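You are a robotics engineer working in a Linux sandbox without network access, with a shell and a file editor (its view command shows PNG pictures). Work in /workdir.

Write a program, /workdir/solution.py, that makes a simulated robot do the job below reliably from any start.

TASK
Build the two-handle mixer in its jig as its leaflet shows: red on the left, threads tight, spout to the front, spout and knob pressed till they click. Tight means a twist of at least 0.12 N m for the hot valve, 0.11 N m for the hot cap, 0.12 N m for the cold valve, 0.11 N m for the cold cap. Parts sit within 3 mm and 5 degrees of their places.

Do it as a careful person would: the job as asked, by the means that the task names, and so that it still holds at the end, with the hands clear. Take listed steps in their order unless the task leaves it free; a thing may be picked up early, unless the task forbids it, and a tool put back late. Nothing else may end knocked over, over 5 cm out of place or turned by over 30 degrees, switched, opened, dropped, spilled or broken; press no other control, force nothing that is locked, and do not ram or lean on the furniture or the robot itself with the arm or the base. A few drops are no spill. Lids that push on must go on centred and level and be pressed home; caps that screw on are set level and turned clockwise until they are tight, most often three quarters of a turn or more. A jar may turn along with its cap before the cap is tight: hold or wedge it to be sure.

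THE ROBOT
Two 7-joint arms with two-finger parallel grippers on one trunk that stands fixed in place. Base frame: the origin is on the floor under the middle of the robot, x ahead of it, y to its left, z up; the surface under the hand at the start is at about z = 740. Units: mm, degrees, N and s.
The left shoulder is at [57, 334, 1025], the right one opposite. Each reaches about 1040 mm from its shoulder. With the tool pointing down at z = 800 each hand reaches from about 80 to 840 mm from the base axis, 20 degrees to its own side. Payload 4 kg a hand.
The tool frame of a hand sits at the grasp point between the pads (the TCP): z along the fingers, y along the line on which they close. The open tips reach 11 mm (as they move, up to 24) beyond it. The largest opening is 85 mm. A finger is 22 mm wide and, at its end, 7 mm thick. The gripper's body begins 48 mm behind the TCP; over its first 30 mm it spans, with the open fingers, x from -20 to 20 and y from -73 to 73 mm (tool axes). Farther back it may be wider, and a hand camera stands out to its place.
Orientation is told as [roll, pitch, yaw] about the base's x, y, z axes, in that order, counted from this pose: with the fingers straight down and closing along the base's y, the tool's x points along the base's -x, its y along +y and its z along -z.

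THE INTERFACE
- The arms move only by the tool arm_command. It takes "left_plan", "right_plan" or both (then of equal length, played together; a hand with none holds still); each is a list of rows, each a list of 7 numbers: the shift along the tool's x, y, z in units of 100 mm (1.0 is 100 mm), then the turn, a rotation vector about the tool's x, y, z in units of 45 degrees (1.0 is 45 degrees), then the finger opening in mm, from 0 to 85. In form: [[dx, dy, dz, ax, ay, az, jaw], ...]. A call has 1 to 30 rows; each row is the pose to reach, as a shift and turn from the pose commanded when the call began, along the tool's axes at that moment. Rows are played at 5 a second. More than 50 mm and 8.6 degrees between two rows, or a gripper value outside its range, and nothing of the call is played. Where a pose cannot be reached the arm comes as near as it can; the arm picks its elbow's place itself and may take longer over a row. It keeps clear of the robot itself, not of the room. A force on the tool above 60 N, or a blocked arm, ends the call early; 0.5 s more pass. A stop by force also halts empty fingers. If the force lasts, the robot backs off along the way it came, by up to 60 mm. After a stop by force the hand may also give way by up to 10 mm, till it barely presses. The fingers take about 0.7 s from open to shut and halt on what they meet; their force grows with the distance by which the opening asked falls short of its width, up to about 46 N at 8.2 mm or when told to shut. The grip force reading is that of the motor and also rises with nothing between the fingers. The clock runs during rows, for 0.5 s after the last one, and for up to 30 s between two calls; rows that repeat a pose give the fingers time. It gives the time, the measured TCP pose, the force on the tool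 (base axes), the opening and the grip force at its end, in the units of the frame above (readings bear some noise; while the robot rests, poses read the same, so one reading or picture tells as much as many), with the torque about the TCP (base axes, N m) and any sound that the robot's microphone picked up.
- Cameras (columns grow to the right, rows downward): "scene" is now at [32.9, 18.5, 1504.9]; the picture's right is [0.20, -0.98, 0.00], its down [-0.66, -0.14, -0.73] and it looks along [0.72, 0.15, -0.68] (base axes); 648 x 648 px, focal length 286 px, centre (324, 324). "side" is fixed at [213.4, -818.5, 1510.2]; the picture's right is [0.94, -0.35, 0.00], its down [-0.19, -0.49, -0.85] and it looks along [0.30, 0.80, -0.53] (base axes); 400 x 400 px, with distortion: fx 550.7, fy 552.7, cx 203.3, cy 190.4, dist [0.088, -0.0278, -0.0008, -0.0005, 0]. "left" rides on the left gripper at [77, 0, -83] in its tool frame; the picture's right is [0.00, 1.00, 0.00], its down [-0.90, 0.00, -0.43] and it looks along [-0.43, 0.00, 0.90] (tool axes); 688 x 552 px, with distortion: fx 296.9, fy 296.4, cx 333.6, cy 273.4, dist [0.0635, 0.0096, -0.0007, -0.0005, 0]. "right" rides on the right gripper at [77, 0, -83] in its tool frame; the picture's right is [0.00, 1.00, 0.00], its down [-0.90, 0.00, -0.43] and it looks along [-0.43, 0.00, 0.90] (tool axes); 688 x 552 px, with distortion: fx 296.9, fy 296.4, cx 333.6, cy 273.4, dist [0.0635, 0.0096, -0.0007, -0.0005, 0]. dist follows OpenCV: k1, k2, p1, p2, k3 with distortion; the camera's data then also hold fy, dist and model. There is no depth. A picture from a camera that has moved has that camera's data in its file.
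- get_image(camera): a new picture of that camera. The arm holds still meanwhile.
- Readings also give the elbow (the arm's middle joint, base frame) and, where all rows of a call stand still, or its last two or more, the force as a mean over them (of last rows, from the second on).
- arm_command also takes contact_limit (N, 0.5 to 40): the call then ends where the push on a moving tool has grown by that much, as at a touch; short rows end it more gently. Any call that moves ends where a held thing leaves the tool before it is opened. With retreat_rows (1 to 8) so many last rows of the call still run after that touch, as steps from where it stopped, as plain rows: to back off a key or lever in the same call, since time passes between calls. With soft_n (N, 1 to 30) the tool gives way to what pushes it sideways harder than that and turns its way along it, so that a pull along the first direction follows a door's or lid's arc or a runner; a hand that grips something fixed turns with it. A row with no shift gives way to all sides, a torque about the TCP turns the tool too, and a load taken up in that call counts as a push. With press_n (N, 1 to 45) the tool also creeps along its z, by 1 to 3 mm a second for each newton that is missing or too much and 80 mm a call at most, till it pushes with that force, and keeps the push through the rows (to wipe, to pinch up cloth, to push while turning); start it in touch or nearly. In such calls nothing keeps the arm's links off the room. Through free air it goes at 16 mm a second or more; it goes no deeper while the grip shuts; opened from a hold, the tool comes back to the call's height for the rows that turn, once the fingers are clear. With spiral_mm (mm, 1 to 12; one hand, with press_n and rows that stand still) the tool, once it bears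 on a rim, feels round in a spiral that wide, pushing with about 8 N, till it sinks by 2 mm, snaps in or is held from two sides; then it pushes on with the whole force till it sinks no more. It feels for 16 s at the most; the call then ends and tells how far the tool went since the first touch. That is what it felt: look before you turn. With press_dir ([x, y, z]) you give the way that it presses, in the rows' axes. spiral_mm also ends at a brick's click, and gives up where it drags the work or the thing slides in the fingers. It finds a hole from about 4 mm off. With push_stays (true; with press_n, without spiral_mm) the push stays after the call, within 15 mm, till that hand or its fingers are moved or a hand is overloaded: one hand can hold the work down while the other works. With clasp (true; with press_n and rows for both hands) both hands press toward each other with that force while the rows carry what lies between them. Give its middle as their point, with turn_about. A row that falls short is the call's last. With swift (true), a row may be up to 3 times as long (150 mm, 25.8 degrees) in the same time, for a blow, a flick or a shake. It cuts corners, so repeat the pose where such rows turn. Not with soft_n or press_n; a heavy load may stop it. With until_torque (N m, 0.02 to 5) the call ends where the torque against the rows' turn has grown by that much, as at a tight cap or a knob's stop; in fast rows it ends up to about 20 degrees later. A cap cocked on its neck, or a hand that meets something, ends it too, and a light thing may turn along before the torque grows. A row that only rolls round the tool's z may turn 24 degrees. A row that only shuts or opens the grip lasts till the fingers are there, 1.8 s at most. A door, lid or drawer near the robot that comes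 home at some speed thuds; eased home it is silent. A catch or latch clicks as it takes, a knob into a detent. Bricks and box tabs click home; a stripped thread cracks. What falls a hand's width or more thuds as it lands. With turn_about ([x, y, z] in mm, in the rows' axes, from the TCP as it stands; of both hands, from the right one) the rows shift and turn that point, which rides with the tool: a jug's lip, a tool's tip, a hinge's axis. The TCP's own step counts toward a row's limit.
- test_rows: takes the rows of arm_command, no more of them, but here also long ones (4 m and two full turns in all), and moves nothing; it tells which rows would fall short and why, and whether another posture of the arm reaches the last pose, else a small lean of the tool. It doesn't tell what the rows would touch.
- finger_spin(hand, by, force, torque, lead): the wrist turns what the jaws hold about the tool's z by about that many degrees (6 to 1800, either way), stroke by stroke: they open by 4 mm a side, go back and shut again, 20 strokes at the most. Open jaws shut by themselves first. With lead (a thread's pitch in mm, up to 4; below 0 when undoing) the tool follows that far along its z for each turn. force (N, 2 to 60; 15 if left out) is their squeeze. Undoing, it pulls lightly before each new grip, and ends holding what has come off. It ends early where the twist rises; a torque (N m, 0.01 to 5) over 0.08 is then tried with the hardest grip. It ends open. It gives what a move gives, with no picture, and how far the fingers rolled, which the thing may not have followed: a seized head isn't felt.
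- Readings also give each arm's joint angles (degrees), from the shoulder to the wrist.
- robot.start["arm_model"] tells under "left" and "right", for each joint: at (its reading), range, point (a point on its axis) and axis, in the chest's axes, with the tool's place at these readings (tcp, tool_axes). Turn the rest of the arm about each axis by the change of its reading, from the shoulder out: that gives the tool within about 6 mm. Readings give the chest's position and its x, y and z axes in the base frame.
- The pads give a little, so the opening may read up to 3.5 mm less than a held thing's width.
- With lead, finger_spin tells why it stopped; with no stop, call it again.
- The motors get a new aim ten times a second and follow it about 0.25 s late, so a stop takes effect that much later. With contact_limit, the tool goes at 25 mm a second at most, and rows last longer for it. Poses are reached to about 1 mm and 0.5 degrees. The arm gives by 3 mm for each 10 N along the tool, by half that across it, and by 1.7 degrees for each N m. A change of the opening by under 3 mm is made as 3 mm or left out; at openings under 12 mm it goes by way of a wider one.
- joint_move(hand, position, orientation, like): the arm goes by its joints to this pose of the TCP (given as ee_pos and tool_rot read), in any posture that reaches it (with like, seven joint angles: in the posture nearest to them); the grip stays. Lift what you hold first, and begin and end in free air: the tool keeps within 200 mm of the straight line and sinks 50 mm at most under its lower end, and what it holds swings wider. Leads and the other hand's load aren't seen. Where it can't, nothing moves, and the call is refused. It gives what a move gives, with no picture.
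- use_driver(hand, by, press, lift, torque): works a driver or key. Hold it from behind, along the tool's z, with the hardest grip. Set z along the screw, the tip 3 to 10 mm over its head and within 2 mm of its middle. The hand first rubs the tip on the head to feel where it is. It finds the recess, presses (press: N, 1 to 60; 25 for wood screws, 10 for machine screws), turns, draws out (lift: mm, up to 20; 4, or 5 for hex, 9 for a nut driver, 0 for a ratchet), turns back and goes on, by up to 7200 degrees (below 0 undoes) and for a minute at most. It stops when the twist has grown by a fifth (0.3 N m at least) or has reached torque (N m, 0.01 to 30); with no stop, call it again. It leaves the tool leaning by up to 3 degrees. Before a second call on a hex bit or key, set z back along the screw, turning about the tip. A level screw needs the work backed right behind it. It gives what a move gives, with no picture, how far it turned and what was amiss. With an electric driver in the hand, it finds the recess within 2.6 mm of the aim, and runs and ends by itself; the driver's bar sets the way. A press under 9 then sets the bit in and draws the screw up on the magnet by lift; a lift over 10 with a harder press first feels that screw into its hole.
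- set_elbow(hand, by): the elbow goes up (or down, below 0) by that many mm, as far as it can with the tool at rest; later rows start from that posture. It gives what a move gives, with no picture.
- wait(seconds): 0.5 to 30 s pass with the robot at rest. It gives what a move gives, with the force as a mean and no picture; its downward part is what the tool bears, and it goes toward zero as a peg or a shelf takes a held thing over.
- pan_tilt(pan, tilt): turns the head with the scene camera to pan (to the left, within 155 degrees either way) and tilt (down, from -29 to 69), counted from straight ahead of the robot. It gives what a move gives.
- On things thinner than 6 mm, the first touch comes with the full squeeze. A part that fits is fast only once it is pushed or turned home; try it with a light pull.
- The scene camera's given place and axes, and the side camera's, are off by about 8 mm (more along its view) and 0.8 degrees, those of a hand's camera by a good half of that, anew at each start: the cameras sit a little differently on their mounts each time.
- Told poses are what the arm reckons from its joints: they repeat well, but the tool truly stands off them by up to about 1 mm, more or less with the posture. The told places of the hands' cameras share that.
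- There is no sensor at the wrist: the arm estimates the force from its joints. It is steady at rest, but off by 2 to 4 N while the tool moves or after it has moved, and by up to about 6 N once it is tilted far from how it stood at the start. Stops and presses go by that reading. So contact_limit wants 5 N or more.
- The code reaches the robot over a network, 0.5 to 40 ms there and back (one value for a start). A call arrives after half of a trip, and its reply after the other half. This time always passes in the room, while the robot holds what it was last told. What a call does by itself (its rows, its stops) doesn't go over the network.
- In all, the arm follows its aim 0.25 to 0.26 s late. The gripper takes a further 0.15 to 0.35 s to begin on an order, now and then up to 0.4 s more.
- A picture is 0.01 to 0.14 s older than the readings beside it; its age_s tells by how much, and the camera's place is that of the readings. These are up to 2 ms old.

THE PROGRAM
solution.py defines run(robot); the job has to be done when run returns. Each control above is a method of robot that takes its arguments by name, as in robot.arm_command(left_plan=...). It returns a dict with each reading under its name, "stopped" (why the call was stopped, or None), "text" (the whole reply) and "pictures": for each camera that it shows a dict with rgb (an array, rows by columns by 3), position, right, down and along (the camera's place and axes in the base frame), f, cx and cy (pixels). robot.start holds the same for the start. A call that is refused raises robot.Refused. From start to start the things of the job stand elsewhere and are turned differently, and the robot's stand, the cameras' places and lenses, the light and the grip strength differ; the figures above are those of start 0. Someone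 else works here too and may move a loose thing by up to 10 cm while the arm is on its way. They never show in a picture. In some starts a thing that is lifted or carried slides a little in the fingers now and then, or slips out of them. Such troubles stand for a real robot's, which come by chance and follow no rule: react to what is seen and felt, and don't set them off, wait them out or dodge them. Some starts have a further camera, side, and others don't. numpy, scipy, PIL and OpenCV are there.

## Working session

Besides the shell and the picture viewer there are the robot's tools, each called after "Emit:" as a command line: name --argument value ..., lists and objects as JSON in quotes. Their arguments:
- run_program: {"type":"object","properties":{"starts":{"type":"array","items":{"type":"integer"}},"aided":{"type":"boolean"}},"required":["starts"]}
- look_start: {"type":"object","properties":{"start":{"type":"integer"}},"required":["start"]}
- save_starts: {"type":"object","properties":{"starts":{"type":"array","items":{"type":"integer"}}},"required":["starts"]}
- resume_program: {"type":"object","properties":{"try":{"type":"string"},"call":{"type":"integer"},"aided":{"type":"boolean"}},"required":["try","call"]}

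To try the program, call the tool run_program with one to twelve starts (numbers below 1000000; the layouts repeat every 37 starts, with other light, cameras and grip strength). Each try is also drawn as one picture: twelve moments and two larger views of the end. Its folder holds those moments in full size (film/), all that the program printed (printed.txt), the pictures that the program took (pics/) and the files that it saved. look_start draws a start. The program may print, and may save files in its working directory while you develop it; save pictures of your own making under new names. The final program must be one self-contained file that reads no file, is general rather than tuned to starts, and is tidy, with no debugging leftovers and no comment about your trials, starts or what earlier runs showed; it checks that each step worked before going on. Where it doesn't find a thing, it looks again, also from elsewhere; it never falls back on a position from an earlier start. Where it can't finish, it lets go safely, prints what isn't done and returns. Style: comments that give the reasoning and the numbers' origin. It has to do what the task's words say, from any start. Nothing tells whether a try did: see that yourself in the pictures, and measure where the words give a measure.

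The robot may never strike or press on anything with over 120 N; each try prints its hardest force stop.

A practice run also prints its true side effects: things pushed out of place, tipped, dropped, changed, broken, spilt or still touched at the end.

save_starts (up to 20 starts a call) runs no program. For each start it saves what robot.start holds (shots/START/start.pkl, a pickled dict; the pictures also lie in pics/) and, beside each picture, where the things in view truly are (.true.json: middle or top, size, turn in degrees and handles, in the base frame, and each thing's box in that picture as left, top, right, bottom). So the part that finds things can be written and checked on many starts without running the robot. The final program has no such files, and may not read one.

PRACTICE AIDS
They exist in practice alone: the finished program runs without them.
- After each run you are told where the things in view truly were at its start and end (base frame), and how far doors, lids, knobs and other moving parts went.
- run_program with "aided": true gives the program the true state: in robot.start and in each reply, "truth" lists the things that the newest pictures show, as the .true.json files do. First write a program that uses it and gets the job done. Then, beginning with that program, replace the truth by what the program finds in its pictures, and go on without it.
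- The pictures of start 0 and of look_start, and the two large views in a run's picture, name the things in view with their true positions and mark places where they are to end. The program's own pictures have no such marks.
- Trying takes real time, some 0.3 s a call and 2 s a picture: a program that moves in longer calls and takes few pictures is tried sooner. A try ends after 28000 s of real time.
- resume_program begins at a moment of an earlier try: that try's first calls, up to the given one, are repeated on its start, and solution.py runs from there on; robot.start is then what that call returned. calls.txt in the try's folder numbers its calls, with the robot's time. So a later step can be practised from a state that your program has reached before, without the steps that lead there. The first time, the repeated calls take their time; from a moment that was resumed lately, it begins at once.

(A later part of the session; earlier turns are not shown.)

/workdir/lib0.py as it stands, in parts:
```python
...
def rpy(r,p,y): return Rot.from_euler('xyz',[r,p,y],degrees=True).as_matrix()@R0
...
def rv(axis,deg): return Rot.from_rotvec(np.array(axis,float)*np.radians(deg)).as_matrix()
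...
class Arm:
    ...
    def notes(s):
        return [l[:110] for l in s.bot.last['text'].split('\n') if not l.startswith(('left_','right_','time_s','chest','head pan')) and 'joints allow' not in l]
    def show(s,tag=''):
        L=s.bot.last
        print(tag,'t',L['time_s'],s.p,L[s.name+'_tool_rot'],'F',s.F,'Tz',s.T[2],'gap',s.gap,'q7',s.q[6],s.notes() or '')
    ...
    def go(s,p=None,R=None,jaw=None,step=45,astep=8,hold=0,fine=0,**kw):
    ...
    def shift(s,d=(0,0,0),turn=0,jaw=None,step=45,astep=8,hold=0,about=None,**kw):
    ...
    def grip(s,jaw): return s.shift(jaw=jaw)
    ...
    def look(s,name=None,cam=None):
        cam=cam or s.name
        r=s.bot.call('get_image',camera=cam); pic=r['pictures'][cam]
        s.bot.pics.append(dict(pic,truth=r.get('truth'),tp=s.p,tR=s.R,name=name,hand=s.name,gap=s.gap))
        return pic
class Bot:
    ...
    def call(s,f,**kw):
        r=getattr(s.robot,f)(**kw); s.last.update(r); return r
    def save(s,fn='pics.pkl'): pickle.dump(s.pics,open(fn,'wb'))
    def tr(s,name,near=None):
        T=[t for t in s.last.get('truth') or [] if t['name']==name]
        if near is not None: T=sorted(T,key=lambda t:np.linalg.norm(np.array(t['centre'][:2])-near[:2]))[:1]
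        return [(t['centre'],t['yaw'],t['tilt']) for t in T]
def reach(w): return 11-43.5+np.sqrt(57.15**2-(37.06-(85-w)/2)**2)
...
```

```bash
cd /workdir; tail -1 runs/012_start0/calls.txt; cat > ex1.py <<'E'
def tcp(pt,Q,w,deep): return np.array(pt,float)-Q[:,2]*(reach(w)-deep)
def run(robot):
    b=Bot(robot); L,R=b.L,b.R
    for i in range(20):
        L.shift((0,0,-1.5)); print(L.p[2],L.F[2],b.tr('rod knob')[0][0][2],L.notes() or '',end=' ; ')
        if L.F[2]>40: break
    L.show(); L.shift((0,0,8));L.grip(25); L.shift((0,0,60)); see(L,'rod knob'); print(b.tr('waste rod'))
    # spout
    L.go([700,200,1000],rpy(0,0,180),jaw=85); L.go([690,300,1000],rpy(0,0,0)); see(L,'swan spout'); L.go([700,320,930],rpy(0,-30,0)); see(L,'swan spout'); L.go([700,300,1000],rpy(0,0,0))
    Q=rv([1,0,0],-3)@rpy(0,0,90); Q=rpy(0,0,90)
    for yaw,lean in ((90,0),): pass
    Q=rv([0,0,1],0)@rv([1,0,0],-3)@rpy(0,0,90)
    g=tcp([790,296,870],Q,18,10)
    L.go(g+[0,0,70],Q,jaw=45); L.show('over'); L.go(g,Q,fine=2); L.show('at'); L.grip(0); L.show('grip'); see(L,'swan spout')
    L.shift((0,0,130)); L.show(); print(b.tr('swan spout'))
    Q=rpy(0,0,180); g=tcp([650,150,836+120+5],Q,18,10)
    L.go(g+[0,0,30],Q); L.go(g,Q,fine=2); L.show(); see(L,'swan spout'); 
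    R.go([640,-130,900],rpy(0,-45,90)); R.look('sp'); R.go([400,-400,1066],rpy(0,0,180))
    L.shift((0,0,-40),contact_limit=8); L.show('down');print(b.tr('swan spout'))
    for i in range(20):
        L.shift((0,0,-1.5)); print(L.p[2],L.F[2],b.tr('swan spout')[0][0][2],L.notes() or '',end=' ; ')
        if L.F[2]>45: break
    L.show(); print(b.tr('swan spout')); L.shift((0,0,10)); L.grip(45); L.shift((0,0,80)); see(L,'swan spout')
    b.save()
def see(A,name):
    A.look(name); print('   truth',A.bot.tr(name,A.p))
E
cat lib0.py ex1.py > solution.py
```

```text
217 334.9 s arm_command
```

Emit:
resume_program --try "runs/012_start0" --call 217 --aided true

```text
start 0: the program ran to its end; ended at 403 s after 71 calls; force stops 0; side effects: none; picture: runs/013_start0/film.png
truly, at the start (base frame, mm): bell shroud middle [541.0, 354.0, 769.0], turned 29.0 degrees; cross handle middle [662.0, 324.0, 760.0], turned -21.0 degrees; bell shroud middle [585.0, -65.0, 769.0], turned -90.0 degrees; cross handle middle [675.0, -10.0, 760.0], turned -90.0 degrees; spout ring middle [737.0, 458.0, 758.0], turned 95.0 degrees; waste rod middle [780.0, 0.0, 797.0], turned -90.0 degrees; hot valve middle [538.0, 21.0, 761.0], turned -121.0 degrees; hot cap middle [628.0, 449.0, 757.0], turned -171.0 degrees; cold valve middle [585.0, 10.0, 784.0], turned -90.0 degrees; cold cap middle [585.0, -140.0, 757.0], turned -90.0 degrees; swan spout middle [789.0, 337.0, 834.0], turned -179.0 degrees; rod knob middle [680.0, -110.0, 760.0], turned -90.0 degrees; tap body middle [657.0, 150.0, 793.0], turned -90.0 degrees; tap board middle [690.0, 150.0, 763.0], turned -90.0 degrees
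truly, at the end (base frame, mm): bell shroud middle [527.0, 354.0, 769.0], turned 30.0 degrees; cross handle middle [649.0, 327.0, 760.0], turned -20.0 degrees; bell shroud middle [643.0, 102.0, 825.0], turned -88.0 degrees; cross handle middle [642.0, 102.0, 856.0], turned -88.0 degrees; spout ring middle [720.0, 463.0, 758.0], turned 97.0 degrees; waste rod middle [675.0, 154.0, 836.0], turned -61.0 degrees; hot valve middle [532.0, 21.0, 761.0], turned -117.0 degrees; hot cap middle [612.0, 451.0, 757.0], turned -169.0 degrees; cold cap middle [642.0, 102.0, 874.0], turned -121.0 degrees; swan spout middle [775.0, 343.0, 834.0], turned -177.0 degrees; rod knob middle [675.0, 154.0, 886.0], turned -55.0 degrees; tap body middle [648.0, 153.0, 793.0], turned -89.0 degrees; tap board middle [681.0, 154.0, 763.0], turned -88.0 degrees; mixer leaflet middle [960.0, 150.0, 873.0], turned -90.0 degrees
916.2 1.2 897.0  ; 914.6 1.1 895.0  ; 913.1 0.8 894.0  ; 911.8 1.1 892.0  ; 909.8 1.3 890.0  ; 908.2 2.7 889.0  ; 907.1 1.1 888.0  ; 906.9 2.7 887.0  ; 906.7 5.0 887.0  ; 906.6 5.3 887.0  ; 906.6 8.4 887.0  ; 906.4 9.2 887.0  ; 906.3 11.6 887.0  ; 906.3 13.1 887.0  ; 906.2 13.6 887.0  ; 906.0 16.4 887.0  ; 905.9 17.5 886.0  ; 905.9 19.6 886.0  ; 905.8 20.8 886.0  ; 905.0 21.5 886.0 ['heard: snap'] ;  t 349.5 [684.4 149.1 905. ] [0.4, 13.2, -179.9] F [-4.6  2.9 21.5] Tz -0.14 gap 14.7 q7 -23.8 ['heard: snap']
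   truth [([685.0, 150.0, 886.0], -56.0, 1)]
[([684.0, 150.0, 837.0], -63.0, 1)]
   truth [([789.0, 337.0, 834.0], -179.0, 3)]
   truth [([789.0, 337.0, 834.0], -179.0, 3)]
over t 365.2 [750.3 298.3 972.5] [-1.3, 1.1, 52.6] F [-0.9  0.1  1.4] Tz 0.04 gap 45.1 q7 124.0 ['left hand out of reach, approached as far as the arm can: row 8 (row 8: joint 4 at its end (1 is at the should']
at t 368.4 [774.  297.4 910.2] [-1.6, 2.5, 78.8] F [-3.   1.1 -0.1] Tz -0.12 gap 45.1 q7 97.9 ['left hand out of reach, approached as far as the arm can: row 1 (row 1: joint 4 at its end (1 is at the should']
grip t 370.2 [780.5 292.1 912.5] [-2.9, 2.5, 78.2] F [14.7 -4.2 -0.2] Tz -0.23 gap 17.9 q7 98.0 
   truth [([789.0, 334.0, 835.0], 177.0, 3)]
 t 371.0 [778.7 293.2 913. ] [-2.5, 2.8, 78.3] F [10.7 -3.8 -9.7] Tz -0.17 gap 17.9 q7 98.4 ['left hand out of reach, approached as far as the arm can: row 1 (row 1: joint 4 at its end (1 is at the should']
[([787.0, 335.0, 836.0], 177.0, 3)]
 t 376.5 [650.3 149.9 975.8] [-0.2, -0.1, 179.9] F [-1.5  0.1  0.6] Tz 0.01 gap 0.0 q7 -24.2 
   truth [([775.0, 343.0, 834.0], -177.0, 3)]
down t 385.1 [650.4 150.7 935.3] [-0.2, -0.1, 179.9] F [-0.8  2.2  0.2] Tz 0.03 gap 0.0 q7 -25.5 
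[([775.0, 343.0, 834.0], -177.0, 3)]
934.3 0.8 834.0  ; 933.0 1.1 834.0  ; 931.5 2.1 834.0  ; 930.0 1.8 834.0  ; 927.9 1.0 834.0  ; 927.0 1.7 834.0  ; 925.6 0.2 834.0  ; 923.9 0.8 834.0  ; 922.7 -0.6 834.0  ; 920.4 2.6 834.0  ; 919.6 1.7 834.0  ; 917.9 0.3 834.0  ; 916.6 0.0 834.0  ; 915.3 0.8 834.0  ; 912.8 1.0 834.0  ; 912.1 0.8 834.0  ; 910.0 -0.7 834.0  ; 908.6 0.1 834.0  ; 907.5 0.1 834.0  ; 905.6 -0.1 834.0  ;  t 399.7 [650.3 149.9 905.6] [-0.2, -0.1, 179.9] F [-2.2  1.9 -0.1] Tz -0.08 gap 0.0 q7 -26.0 
[([775.0, 343.0, 834.0], -177.0, 3)]
   truth [([775.0, 343.0, 834.0], -177.0, 3)]
```

```bash
cd /workdir; cat > ex1.py <<'E'
def tcp(pt,Q,w,deep): return np.array(pt,float)-Q[:,2]*(reach(w)-deep)
def run(robot):
    b=Bot(robot); L,R=b.L,b.R
    T0={}
    for t in robot.start['truth']:
        if t['name'] not in T0 or t['centre'][1]<T0[t['name']]['centre'][1]: T0[t['name']]=t
    L.go([400,420,1066])
    log=open('log.txt','w')
    cv=np.array(T0['cold valve']['centre'])
    R.go([cv[0]-60,cv[1]-60,1000],rpy(0,0,180)); R.go([cv[0]-100,cv[1]-60,1000],rpy(0,0,180)); R.look()
    for name,zg,w,deep,yaw in [('cold cap',757,24,4,180),('bell shroud',775,40,4,90),('cold valve',773,22,6,180)]*2:
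        c=np.array(T0[name]['centre']); Q=rpy(0,0,yaw)
        R.go([c[0],c[1],880],Q,jaw=w+16); R.look()
        t=b.tr(name,c)[0]
        if np.linalg.norm(np.array(t[0])-c)>3: print(name,'MOVED',np.array(t[0])-c,t[2],'t',b.last['time_s'])
        if t[2]>5: continue
        c=np.array(t[0]); T0[name]['centre']=c
        g=tcp([c[0],c[1],zg-(784 if 'valve' in name else 769 if 'shroud' in name else 757)+c[2]],Q,w,deep)
        R.go([g[0],g[1],880],Q); R.go(g,Q,fine=1); R.grip(0)
        if R.gap<5: print(name,'MISSED',b.tr(name,c)); R.grip(w+16); R.shift((0,0,100)); continue
        rel0=np.array(b.tr(name,c)[0][0])-R.p; ok=True
        for k,d in enumerate([(0,0,100),(-120,0,0),(0,80,0),(120,-80,0)]):
            r=R.shift(d); t=b.tr(name,R.p)[0]; rel=np.array(t[0])-R.p
            if np.linalg.norm(rel-rel0)>1.8 or t[2]>2 or R.notes():
                print(name,k,'rel',rel-rel0,t[1:],'gap',R.gap,'t',b.last['time_s'],R.notes()); rel0=rel
            if R.gap<5 or r['stopped']: ok=False; break
        if ok: R.go(g+[0,0,12],Q,fine=1); R.shift((0,0,-14),contact_limit=8)
        else:
            b.call('wait',seconds=2); R.look(); print('  lies',b.tr(name,c),'from',c)
        R.grip(w+16); R.go([R.p[0],R.p[1],880])
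E
cat lib0.py ex1.py > solution.py
```

```text
(no output)
```

Emit:
run_program --starts '[1,2,3,6,8,11,12,16,18,19]' --aided true

```text
start 1: the program ran to its end; ended at 96 s after 78 calls; force stops 0; side effects: none; picture: runs/014_start1/film.png
truly, at the start (base frame, mm): bell shroud middle [554.0, 229.0, 769.0], turned 16.0 degrees; cross handle middle [675.0, 160.0, 760.0], turned -90.0 degrees; bell shroud middle [585.0, -215.0, 769.0], turned -90.0 degrees; cross handle middle [675.0, -160.0, 760.0], turned -90.0 degrees; spout ring middle [714.0, 344.0, 757.0], turned 137.0 degrees; waste rod middle [780.0, -150.0, 797.0], turned -90.0 degrees; hot valve middle [539.0, -130.0, 761.0], turned -122.0 degrees; hot cap middle [611.0, 386.0, 747.0], turned -16.0 degrees; cold valve middle [585.0, -140.0, 784.0], turned -90.0 degrees; cold cap middle [585.0, -290.0, 757.0], turned -90.0 degrees; swan spout middle [790.0, 187.0, 834.0], turned -179.0 degrees; rod knob middle [680.0, -260.0, 760.0], turned -90.0 degrees; tap body middle [657.0, 0.0, 793.0], turned -90.0 degrees; tap board middle [690.0, 0.0, 763.0], turned -90.0 degrees
truly, at the end (base frame, mm): bell shroud middle [554.0, 229.0, 769.0], turned 16.0 degrees; cross handle middle [675.0, 160.0, 760.0], turned -90.0 degrees; bell shroud middle [585.0, -214.0, 769.0], turned -90.0 degrees; cross handle middle [675.0, -160.0, 760.0], turned -90.0 degrees; spout ring middle [714.0, 344.0, 757.0], turned 137.0 degrees; waste rod middle [780.0, -150.0, 797.0], turned -90.0 degrees; hot valve middle [539.0, -130.0, 761.0], turned -122.0 degrees; hot cap middle [611.0, 386.0, 747.0], turned -16.0 degrees; cold valve middle [585.0, -139.0, 784.0], turned -89.0 degrees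; cold cap middle [593.0, -260.0, 762.0], turned 115.0 degrees; swan spout middle [790.0, 187.0, 834.0], turned -179.0 degrees; rod knob middle [680.0, -260.0, 760.0], turned -90.0 degrees; tap body middle [657.0, 0.0, 793.0], turned -90.0 degrees; tap board middle [690.0, 0.0, 763.0], turned -90.0 degrees; mixer leaflet middle [960.0, 0.0, 873.0], turned -90.0 degrees; microfibre cloth middle [759.0, -482.0, 760.0], its own corners [[732.0, -383.0, 743.0], [739.0, -522.0, 742.0], [727.0, -576.0, 767.0], [850.0, -371.0, 742.0]], 31% lying open
cold cap 0 rel [  8.4  27.4 -96.2] (113.0, 92) gap 0.0 t 17.4 ['stopped in row 3 (right hand): the held thing left the tool; the commanded pose is now the measured one']
  lies [([593.0, -260.0, 762.0], 115.0, 89)] from [ 585. -290.  757.]
cold cap MOVED [ 8. 30.  5.] 89 t 58.8
cold valve 1 rel [ 0.4  0.1 -2.8] (-90.0, 0) gap 21.9 t 86.7 []

start 2: the program ran to its end; ended at 110 s after 94 calls; force stops 0; side effects: none; picture: runs/014_start2/film.png
truly, at the start (base frame, mm): bell shroud middle [488.0, 412.0, 769.0], turned 48.0 degrees; cross handle middle [625.0, 310.0, 760.0], turned -90.0 degrees; bell shroud middle [535.0, -65.0, 769.0], turned -90.0 degrees; cross handle middle [630.0, 4.0, 760.0], turned 39.0 degrees; spout ring middle [628.0, 458.0, 758.0], turned -167.0 degrees; waste rod middle [730.0, 0.0, 797.0], turned -90.0 degrees; hot valve middle [533.0, 203.0, 761.0], turned 32.0 degrees; hot cap middle [579.0, 520.0, 747.0], turned 49.0 degrees; cold valve middle [535.0, 10.0, 784.0], turned -90.0 degrees; cold cap middle [535.0, -140.0, 757.0], turned -90.0 degrees; swan spout middle [740.0, 337.0, 834.0], turned -179.0 degrees; rod knob middle [630.0, -110.0, 760.0], turned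 -90.0 degrees; tap body middle [607.0, 150.0, 793.0], turned -90.0 degrees; tap board middle [640.0, 150.0, 763.0], turned -90.0 degrees
truly, at the end (base frame, mm): bell shroud middle [488.0, 412.0, 769.0], turned 48.0 degrees; cross handle middle [625.0, 310.0, 760.0], turned -90.0 degrees; bell shroud middle [534.0, -66.0, 769.0], turned -90.0 degrees; cross handle middle [630.0, 4.0, 760.0], turned 39.0 degrees; spout ring middle [628.0, 458.0, 758.0], turned -167.0 degrees; waste rod middle [730.0, 0.0, 797.0], turned -90.0 degrees; hot valve middle [533.0, 203.0, 761.0], turned 36.0 degrees; hot cap middle [579.0, 520.0, 747.0], turned 49.0 degrees; cold valve middle [535.0, 10.0, 784.0], turned -90.0 degrees; cold cap middle [533.0, -141.0, 757.0], turned -90.0 degrees; swan spout middle [739.0, 337.0, 834.0], turned -179.0 degrees; rod knob middle [630.0, -110.0, 760.0], turned -90.0 degrees; tap body middle [607.0, 150.0, 793.0], turned -90.0 degrees; tap board middle [640.0, 150.0, 763.0], turned -90.0 degrees; mixer leaflet middle [910.0, 150.0, 873.0], turned -90.0 degrees; microfibre cloth middle [709.0, -332.0, 760.0], its own corners [[682.0, -233.0, 743.0], [689.0, -372.0, 742.0], [677.0, -426.0, 767.0], [800.0, -221.0, 742.0]], 31% lying open

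start 3: the program ran to its end; ended at 116 s after 95 calls; force stops 0; side effects: none; picture: runs/014_start3/film.png
truly, at the start (base frame, mm): bell shroud middle [519.0, 283.0, 766.0], turned 97.0 degrees; cross handle middle [663.0, 174.0, 760.0], turned 1.0 degrees; bell shroud middle [585.0, -165.0, 769.0], turned -90.0 degrees; cross handle middle [691.0, -77.0, 760.0], turned -175.0 degrees; spout ring middle [754.0, 341.0, 758.0], turned -1.0 degrees; waste rod middle [780.0, -100.0, 797.0], turned -90.0 degrees; hot valve middle [544.0, 65.0, 761.0], turned -43.0 degrees; hot cap middle [615.0, 370.0, 757.0], turned 77.0 degrees; cold valve middle [585.0, -90.0, 784.0], turned -90.0 degrees; cold cap middle [585.0, -240.0, 757.0], turned -90.0 degrees; swan spout middle [790.0, 237.0, 834.0], turned -179.0 degrees; rod knob middle [680.0, -210.0, 760.0], turned -90.0 degrees; tap body middle [657.0, 50.0, 793.0], turned -90.0 degrees; tap board middle [690.0, 50.0, 763.0], turned -90.0 degrees; microfibre cloth middle [759.0, -432.0, 760.0], its own corners [[732.0, -333.0, 743.0], [739.0, -472.0, 742.0], [727.0, -526.0, 767.0], [850.0, -321.0, 742.0]], 31% lying open
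truly, at the end (base frame, mm): bell shroud middle [519.0, 283.0, 766.0], turned 97.0 degrees; cross handle middle [663.0, 174.0, 760.0], turned 1.0 degrees; bell shroud middle [585.0, -166.0, 769.0], turned -90.0 degrees; cross handle middle [691.0, -77.0, 760.0], turned -175.0 degrees; spout ring middle [754.0, 341.0, 758.0], turned -1.0 degrees; waste rod middle [780.0, -100.0, 797.0], turned -90.0 degrees; hot valve middle [544.0, 65.0, 761.0], turned -43.0 degrees; hot cap middle [615.0, 370.0, 757.0], turned 77.0 degrees; cold valve middle [585.0, -90.0, 784.0], turned -90.0 degrees; cold cap middle [585.0, -240.0, 757.0], turned -90.0 degrees; swan spout middle [790.0, 237.0, 834.0], turned -179.0 degrees; rod knob middle [680.0, -210.0, 760.0], turned -90.0 degrees; tap body middle [657.0, 50.0, 793.0], turned -90.0 degrees; tap board middle [690.0, 50.0, 763.0], turned -90.0 degrees; mixer leaflet middle [960.0, 50.0, 873.0], turned -90.0 degrees; microfibre cloth middle [759.0, -432.0, 760.0], its own corners [[732.0, -333.0, 743.0], [739.0, -472.0, 742.0], [727.0, -526.0, 767.0], [850.0, -321.0, 742.0]], 31% lying open

start 6: the program ran to its end; ended at 98 s after 87 calls; force stops 0; side effects: none; picture: runs/014_start6/film.png
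truly, at the start (base frame, mm): bell shroud middle [503.0, 180.0, 769.0], turned -13.0 degrees; cross handle middle [615.0, 135.0, 760.0], turned -1.0 degrees; bell shroud middle [535.0, -265.0, 769.0], turned -90.0 degrees; cross handle middle [608.0, -250.0, 760.0], turned -12.0 degrees; spout ring middle [664.0, 239.0, 758.0], turned -120.0 degrees; waste rod middle [730.0, -200.0, 797.0], turned -90.0 degrees; hot valve middle [522.0, -84.0, 761.0], turned 86.0 degrees; hot cap middle [576.0, 299.0, 753.0], turned 118.0 degrees; cold valve middle [535.0, -190.0, 784.0], turned -90.0 degrees; cold cap middle [535.0, -340.0, 757.0], turned -90.0 degrees; swan spout middle [740.0, 137.0, 834.0], turned -179.0 degrees; rod knob middle [630.0, -310.0, 760.0], turned -90.0 degrees; tap body middle [607.0, -50.0, 793.0], turned -90.0 degrees; microfibre cloth middle [709.0, -532.0, 760.0], its own corners [[682.0, -433.0, 743.0], [689.0, -572.0, 742.0], [677.0, -626.0, 767.0], [801.0, -421.0, 742.0]], 31% lying open; tap board middle [640.0, -50.0, 763.0], turned -90.0 degrees
truly, at the end (base frame, mm): bell shroud middle [503.0, 180.0, 769.0], turned -13.0 degrees; cross handle middle [615.0, 135.0, 760.0], turned -1.0 degrees; bell shroud middle [534.0, -266.0, 769.0], turned -91.0 degrees; cross handle middle [608.0, -250.0, 760.0], turned -12.0 degrees; spout ring middle [664.0, 239.0, 758.0], turned -120.0 degrees; waste rod middle [730.0, -200.0, 797.0], turned -90.0 degrees; hot valve middle [522.0, -84.0, 761.0], turned 86.0 degrees; hot cap middle [576.0, 299.0, 753.0], turned 118.0 degrees; cold valve middle [535.0, -190.0, 784.0], turned -92.0 degrees; cold cap middle [584.0, -351.0, 757.0], turned -88.0 degrees; swan spout middle [740.0, 137.0, 834.0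], turned -179.0 degrees; rod knob middle [630.0, -310.0, 760.0], turned -90.0 degrees; tap body middle [607.0, -50.0, 793.0], turned -90.0 degrees; tap board middle [640.0, -50.0, 763.0], turned -90.0 degrees; mixer leaflet middle [910.0, -50.0, 873.0], turned -90.0 degrees; microfibre cloth middle [709.0, -532.0, 760.0], its own corners [[682.0, -433.0, 743.0], [689.0, -572.0, 742.0], [677.0, -626.0, 767.0], [801.0, -421.0, 742.0]], 31% lying open
cold cap MISSED [([584.0, -351.0, 757.0], -88.0, 0)]

start 8: the program ran to its end; ended at 107 s after 95 calls; force stops 0; side effects: none; picture: runs/014_start8/film.png
truly, at the start (base frame, mm): bell shroud middle [534.0, 274.0, 769.0], turned -172.0 degrees; cross handle middle [613.0, 192.0, 760.0], turned -33.0 degrees; bell shroud middle [535.0, -215.0, 769.0], turned -90.0 degrees; cross handle middle [615.0, -132.0, 760.0], turned -108.0 degrees; spout ring middle [622.0, 292.0, 758.0], turned -85.0 degrees; waste rod middle [730.0, -150.0, 797.0], turned -90.0 degrees; hot valve middle [486.0, -89.0, 761.0], turned -74.0 degrees; hot cap middle [460.0, 297.0, 747.0], turned -117.0 degrees; cold valve middle [535.0, -140.0, 784.0], turned -90.0 degrees; cold cap middle [535.0, -290.0, 757.0], turned -90.0 degrees; swan spout middle [740.0, 187.0, 834.0], turned -179.0 degrees; rod knob middle [610.0, -250.0, 757.0], turned -137.0 degrees; tap body middle [607.0, 0.0, 793.0], turned -90.0 degrees; tap board middle [640.0, 0.0, 763.0], turned -90.0 degrees
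truly, at the end (base frame, mm): bell shroud middle [534.0, 274.0, 769.0], turned -172.0 degrees; cross handle middle [613.0, 192.0, 760.0], turned -33.0 degrees; bell shroud middle [534.0, -214.0, 769.0], turned -90.0 degrees; cross handle middle [615.0, -132.0, 760.0], turned -108.0 degrees; spout ring middle [622.0, 292.0, 758.0], turned -85.0 degrees; waste rod middle [730.0, -150.0, 797.0], turned -90.0 degrees; hot valve middle [486.0, -89.0, 761.0], turned -71.0 degrees; hot cap middle [460.0, 297.0, 747.0], turned -117.0 degrees; cold valve middle [535.0, -140.0, 784.0], turned -85.0 degrees; cold cap middle [535.0, -290.0, 757.0], turned -90.0 degrees; swan spout middle [740.0, 187.0, 834.0], turned -179.0 degrees; rod knob middle [609.0, -249.0, 757.0], turned 137.0 degrees; tap body middle [607.0, 0.0, 793.0], turned -90.0 degrees; tap board middle [640.0, 0.0, 763.0], turned -90.0 degrees; microfibre cloth middle [709.0, -482.0, 760.0], its own corners [[682.0, -383.0, 743.0], [689.0, -522.0, 742.0], [677.0, -576.0, 767.0], [800.0, -371.0, 742.0]], 31% lying open; mixer leaflet middle [917.0, 24.0, 873.0], turned -91.0 degrees
bell shroud 3 rel [ 0.1  0.3 -1.9] (-90.0, 0) gap 39.6 t 36.0 []
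cold valve 3 rel [ 0.2 -0.9 -2.1] (-90.0, 0) gap 22.0 t 52.0 []
bell shroud 3 rel [-0.2  0.5 -5.4] (-90.0, 0) gap 38.4 t 84.0 []

start 11: the program ran to its end; ended at 109 s after 95 calls; force stops 0; side effects: none; picture: runs/014_start11/film.png
truly, at the start (base frame, mm): bell shroud middle [464.0, 342.0, 765.0], turned 76.0 degrees; cross handle middle [625.0, 210.0, 760.0], turned -90.0 degrees; bell shroud middle [535.0, -165.0, 769.0], turned -90.0 degrees; cross handle middle [646.0, -115.0, 760.0], turned 47.0 degrees; spout ring middle [630.0, 356.0, 758.0], turned -111.0 degrees; waste rod middle [730.0, -100.0, 797.0], turned -90.0 degrees; hot valve middle [529.0, 52.0, 761.0], turned 130.0 degrees; hot cap middle [464.0, 247.0, 752.0], turned -92.0 degrees; cold valve middle [535.0, -90.0, 784.0], turned -90.0 degrees; cold cap middle [535.0, -240.0, 757.0], turned -90.0 degrees; swan spout middle [740.0, 236.0, 834.0], turned -180.0 degrees; rod knob middle [640.0, -198.0, 757.0], turned 91.0 degrees; tap body middle [607.0, 50.0, 793.0], turned -90.0 degrees; tap board middle [640.0, 50.0, 763.0], turned -90.0 degrees; microfibre cloth middle [709.0, -433.0, 760.0], its own corners [[682.0, -333.0, 743.0], [689.0, -473.0, 742.0], [677.0, -526.0, 767.0], [800.0, -321.0, 742.0]], 31% lying open
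truly, at the end (base frame, mm): bell shroud middle [464.0, 342.0, 765.0], turned 76.0 degrees; cross handle middle [625.0, 210.0, 760.0], turned -90.0 degrees; bell shroud middle [534.0, -174.0, 769.0], turned -83.0 degrees; cross handle middle [646.0, -115.0, 760.0], turned 47.0 degrees; spout ring middle [630.0, 356.0, 758.0], turned -111.0 degrees; waste rod middle [730.0, -100.0, 797.0], turned -90.0 degrees; hot valve middle [529.0, 52.0, 761.0], turned 130.0 degrees; hot cap middle [464.0, 247.0, 752.0], turned -92.0 degrees; cold valve middle [534.0, -90.0, 784.0], turned -90.0 degrees; cold cap middle [535.0, -240.0, 757.0], turned -89.0 degrees; swan spout middle [740.0, 236.0, 834.0], turned -179.0 degrees; rod knob middle [640.0, -198.0, 757.0], turned 91.0 degrees; tap body middle [607.0, 50.0, 793.0], turned -90.0 degrees; tap board middle [640.0, 50.0, 763.0], turned -90.0 degrees; mixer leaflet middle [910.0, 50.0, 873.0], turned -90.0 degrees; microfibre cloth middle [709.0, -433.0, 760.0], its own corners [[682.0, -333.0, 743.0], [689.0, -473.0, 742.0], [677.0, -526.0, 767.0], [800.0, -321.0, 742.0]], 31% lying open
bell shroud MOVED [ 0. -9.  0.] 0 t 77.8

start 12: the program ran to its end; ended at 110 s after 95 calls; force stops 0; side effects: none; picture: runs/014_start12/film.png
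truly, at the start (base frame, mm): bell shroud middle [505.0, 367.0, 769.0], turned -55.0 degrees; cross handle middle [654.0, 302.0, 760.0], turned -123.0 degrees; bell shroud middle [535.0, -65.0, 769.0], turned -90.0 degrees; cross handle middle [652.0, 2.0, 760.0], turned -115.0 degrees; spout ring middle [606.0, 414.0, 758.0], turned -177.0 degrees; waste rod middle [730.0, 0.0, 797.0], turned -90.0 degrees; hot valve middle [528.0, 127.0, 761.0], turned 65.0 degrees; hot cap middle [573.0, 529.0, 747.0], turned 54.0 degrees; cold valve middle [535.0, 10.0, 784.0], turned -90.0 degrees; cold cap middle [535.0, -140.0, 757.0], turned -90.0 degrees; swan spout middle [740.0, 336.0, 834.0], turned -180.0 degrees; rod knob middle [650.0, -124.0, 757.0], turned 39.0 degrees; tap body middle [607.0, 150.0, 793.0], turned -90.0 degrees; tap board middle [640.0, 150.0, 763.0], turned -90.0 degrees
truly, at the end (base frame, mm): bell shroud middle [505.0, 367.0, 769.0], turned -55.0 degrees; cross handle middle [654.0, 302.0, 760.0], turned -123.0 degrees; bell shroud middle [535.0, -66.0, 769.0], turned -90.0 degrees; cross handle middle [652.0, 2.0, 760.0], turned -115.0 degrees; spout ring middle [606.0, 414.0, 758.0], turned -177.0 degrees; waste rod middle [730.0, 0.0, 797.0], turned -90.0 degrees; hot valve middle [528.0, 127.0, 761.0], turned 67.0 degrees; hot cap middle [573.0, 529.0, 747.0], turned 54.0 degrees; cold valve middle [536.0, 10.0, 784.0], turned -90.0 degrees; cold cap middle [535.0, -140.0, 757.0], turned -90.0 degrees; swan spout middle [740.0, 336.0, 834.0], turned -179.0 degrees; rod knob middle [649.0, -123.0, 757.0], turned 122.0 degrees; tap body middle [607.0, 150.0, 793.0], turned -90.0 degrees; tap board middle [640.0, 150.0, 763.0], turned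 -90.0 degrees; mixer leaflet middle [910.0, 150.0, 873.0], turned -90.0 degrees; microfibre cloth middle [709.0, -333.0, 760.0], its own corners [[682.0, -233.0, 743.0], [689.0, -373.0, 742.0], [677.0, -426.0, 767.0], [800.0, -221.0, 742.0]], 31% lying open

start 16: the program ran to its end; ended at 98 s after 82 calls; force stops 0; side effects: none; picture: runs/014_start16/film.png
truly, at the start (base frame, mm): bell shroud middle [441.0, 248.0, 759.0], turned 114.0 degrees; cross handle middle [625.0, 160.0, 760.0], turned -90.0 degrees; bell shroud middle [535.0, -215.0, 769.0], turned -90.0 degrees; cross handle middle [625.0, -160.0, 760.0], turned -90.0 degrees; spout ring middle [657.0, 298.0, 758.0], turned 20.0 degrees; waste rod middle [730.0, -150.0, 797.0], turned -90.0 degrees; hot valve middle [478.0, 98.0, 761.0], turned 163.0 degrees; hot cap middle [461.0, 355.0, 747.0], turned -94.0 degrees; cold valve middle [535.0, -140.0, 784.0], turned -90.0 degrees; cold cap middle [535.0, -290.0, 757.0], turned -90.0 degrees; swan spout middle [740.0, 187.0, 834.0], turned -179.0 degrees; rod knob middle [630.0, -260.0, 760.0], turned -90.0 degrees; tap body middle [607.0, 0.0, 793.0], turned -90.0 degrees; tap board middle [640.0, 0.0, 763.0], turned -90.0 degrees
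truly, at the end (base frame, mm): bell shroud middle [441.0, 248.0, 759.0], turned 114.0 degrees; cross handle middle [625.0, 160.0, 760.0], turned -90.0 degrees; bell shroud middle [535.0, -215.0, 769.0], turned -89.0 degrees; cross handle middle [625.0, -160.0, 760.0], turned -90.0 degrees; spout ring middle [657.0, 298.0, 758.0], turned 20.0 degrees; waste rod middle [730.0, -150.0, 797.0], turned -90.0 degrees; hot valve middle [478.0, 98.0, 761.0], turned 164.0 degrees; hot cap middle [461.0, 355.0, 747.0], turned -94.0 degrees; cold valve middle [524.0, -138.0, 789.0], turned -100.0 degrees; cold cap middle [536.0, -291.0, 757.0], turned -89.0 degrees; swan spout middle [740.0, 187.0, 834.0], turned -179.0 degrees; rod knob middle [630.0, -260.0, 760.0], turned -90.0 degrees; tap body middle [607.0, 0.0, 793.0], turned -90.0 degrees; tap board middle [640.0, 0.0, 763.0], turned -90.0 degrees; mixer leaflet middle [913.0, -7.0, 873.0], turned -90.0 degrees; microfibre cloth middle [709.0, -482.0, 760.0], its own corners [[682.0, -383.0, 743.0], [689.0, -522.0, 742.0], [677.0, -576.0, 767.0], [800.0, -371.0, 742.0]], 31% lying open
cold valve MOVED [-11.   2.   5.] 23 t 98.1

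start 18: the program ran to its end; ended at 107 s after 91 calls; force stops 0; side effects: none; picture: runs/014_start18/film.png
truly, at the start (base frame, mm): bell shroud middle [537.0, 227.0, 769.0], turned -100.0 degrees; cross handle middle [675.0, 110.0, 760.0], turned -90.0 degrees; bell shroud middle [585.0, -265.0, 769.0], turned -90.0 degrees; cross handle middle [675.0, -210.0, 760.0], turned -90.0 degrees; spout ring middle [744.0, 274.0, 758.0], turned 106.0 degrees; waste rod middle [780.0, -200.0, 797.0], turned -90.0 degrees; hot valve middle [538.0, -29.0, 761.0], turned -172.0 degrees; hot cap middle [616.0, 270.0, 757.0], turned -26.0 degrees; cold valve middle [585.0, -190.0, 784.0], turned -90.0 degrees; cold cap middle [585.0, -340.0, 757.0], turned -90.0 degrees; swan spout middle [790.0, 137.0, 834.0], turned -179.0 degrees; rod knob middle [686.0, -272.0, 757.0], turned 16.0 degrees; tap body middle [657.0, -50.0, 793.0], turned -90.0 degrees; tap board middle [690.0, -50.0, 763.0], turned -90.0 degrees
truly, at the end (base frame, mm): bell shroud middle [537.0, 227.0, 769.0], turned -100.0 degrees; cross handle middle [675.0, 110.0, 760.0], turned -90.0 degrees; bell shroud middle [591.0, -264.0, 769.0], turned -89.0 degrees; cross handle middle [675.0, -210.0, 760.0], turned -90.0 degrees; spout ring middle [744.0, 274.0, 758.0], turned 106.0 degrees; waste rod middle [780.0, -200.0, 797.0], turned -90.0 degrees; hot valve middle [538.0, -29.0, 761.0], turned -169.0 degrees; hot cap middle [616.0, 270.0, 757.0], turned -26.0 degrees; cold valve middle [585.0, -190.0, 784.0], turned -90.0 degrees; cold cap middle [585.0, -342.0, 757.0], turned -90.0 degrees; swan spout middle [790.0, 137.0, 834.0], turned -179.0 degrees; rod knob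 middle [686.0, -270.0, 757.0], turned 90.0 degrees; tap body middle [657.0, -50.0, 793.0], turned -90.0 degrees; tap board middle [690.0, -50.0, 763.0], turned -90.0 degrees; mixer leaflet middle [960.0, -50.0, 873.0], turned -90.0 degrees; microfibre cloth middle [759.0, -532.0, 760.0], its own corners [[732.0, -433.0, 743.0], [739.0, -572.0, 742.0], [727.0, -626.0, 767.0], [851.0, -421.0, 742.0]], 31% lying open
bell shroud 0 rel [   6.5    0.1 -100.7] (-89.0, 0) gap 0.0 t 83.6 ['stopped in row 3 (right hand): the held thing left the tool; the commanded pose is now the measured one']
  lies [([591.0, -264.0, 769.0], -89.0, 0)] from [ 585. -265.  769.]

start 19: the program ran to its end; ended at 108 s after 94 calls; force stops 0; side effects: none; picture: runs/014_start19/film.png
truly, at the start (base frame, mm): bell shroud middle [513.0, 255.0, 769.0], turned -91.0 degrees; cross handle middle [625.0, 210.0, 760.0], turned -90.0 degrees; bell shroud middle [535.0, -165.0, 769.0], turned -90.0 degrees; cross handle middle [625.0, -110.0, 760.0], turned -90.0 degrees; spout ring middle [677.0, 304.0, 758.0], turned 4.0 degrees; waste rod middle [730.0, -100.0, 797.0], turned -90.0 degrees; hot valve middle [454.0, -71.0, 751.0], turned -165.0 degrees; hot cap middle [487.0, 307.0, 757.0], turned -12.0 degrees; cold valve middle [535.0, -90.0, 784.0], turned -90.0 degrees; cold cap middle [535.0, -240.0, 757.0], turned -90.0 degrees; swan spout middle [740.0, 237.0, 834.0], turned -179.0 degrees; rod knob middle [611.0, -182.0, 757.0], turned 32.0 degrees; tap body middle [607.0, 50.0, 793.0], turned -90.0 degrees; tap board middle [640.0, 50.0, 763.0], turned -90.0 degrees; microfibre cloth middle [709.0, -432.0, 760.0], its own corners [[682.0, -333.0, 743.0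], [689.0, -472.0, 742.0], [677.0, -526.0, 767.0], [800.0, -321.0, 742.0]], 31% lying open
truly, at the end (base frame, mm): bell shroud middle [513.0, 255.0, 769.0], turned -91.0 degrees; cross handle middle [625.0, 210.0, 760.0], turned -90.0 degrees; bell shroud middle [535.0, -163.0, 769.0], turned -89.0 degrees; cross handle middle [625.0, -110.0, 760.0], turned -90.0 degrees; spout ring middle [677.0, 304.0, 758.0], turned 4.0 degrees; waste rod middle [730.0, -100.0, 797.0], turned -90.0 degrees; hot valve middle [454.0, -71.0, 751.0], turned -165.0 degrees; hot cap middle [487.0, 307.0, 757.0], turned -12.0 degrees; cold valve middle [535.0, -90.0, 784.0], turned -88.0 degrees; cold cap middle [534.0, -241.0, 757.0], turned -89.0 degrees; swan spout middle [740.0, 237.0, 834.0], turned -179.0 degrees; rod knob middle [611.0, -182.0, 757.0], turned 32.0 degrees; tap body middle [607.0, 50.0, 793.0], turned -90.0 degrees; tap board middle [640.0, 50.0, 763.0], turned -90.0 degrees; mixer leaflet middle [910.0, 50.0, 873.0], turned -90.0 degrees; microfibre cloth middle [709.0, -432.0, 760.0], its own corners [[682.0, -333.0, 743.0], [689.0, -472.0, 742.0], [677.0, -526.0, 767.0], [800.0, -321.0, 742.0]], 31% lying open
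```

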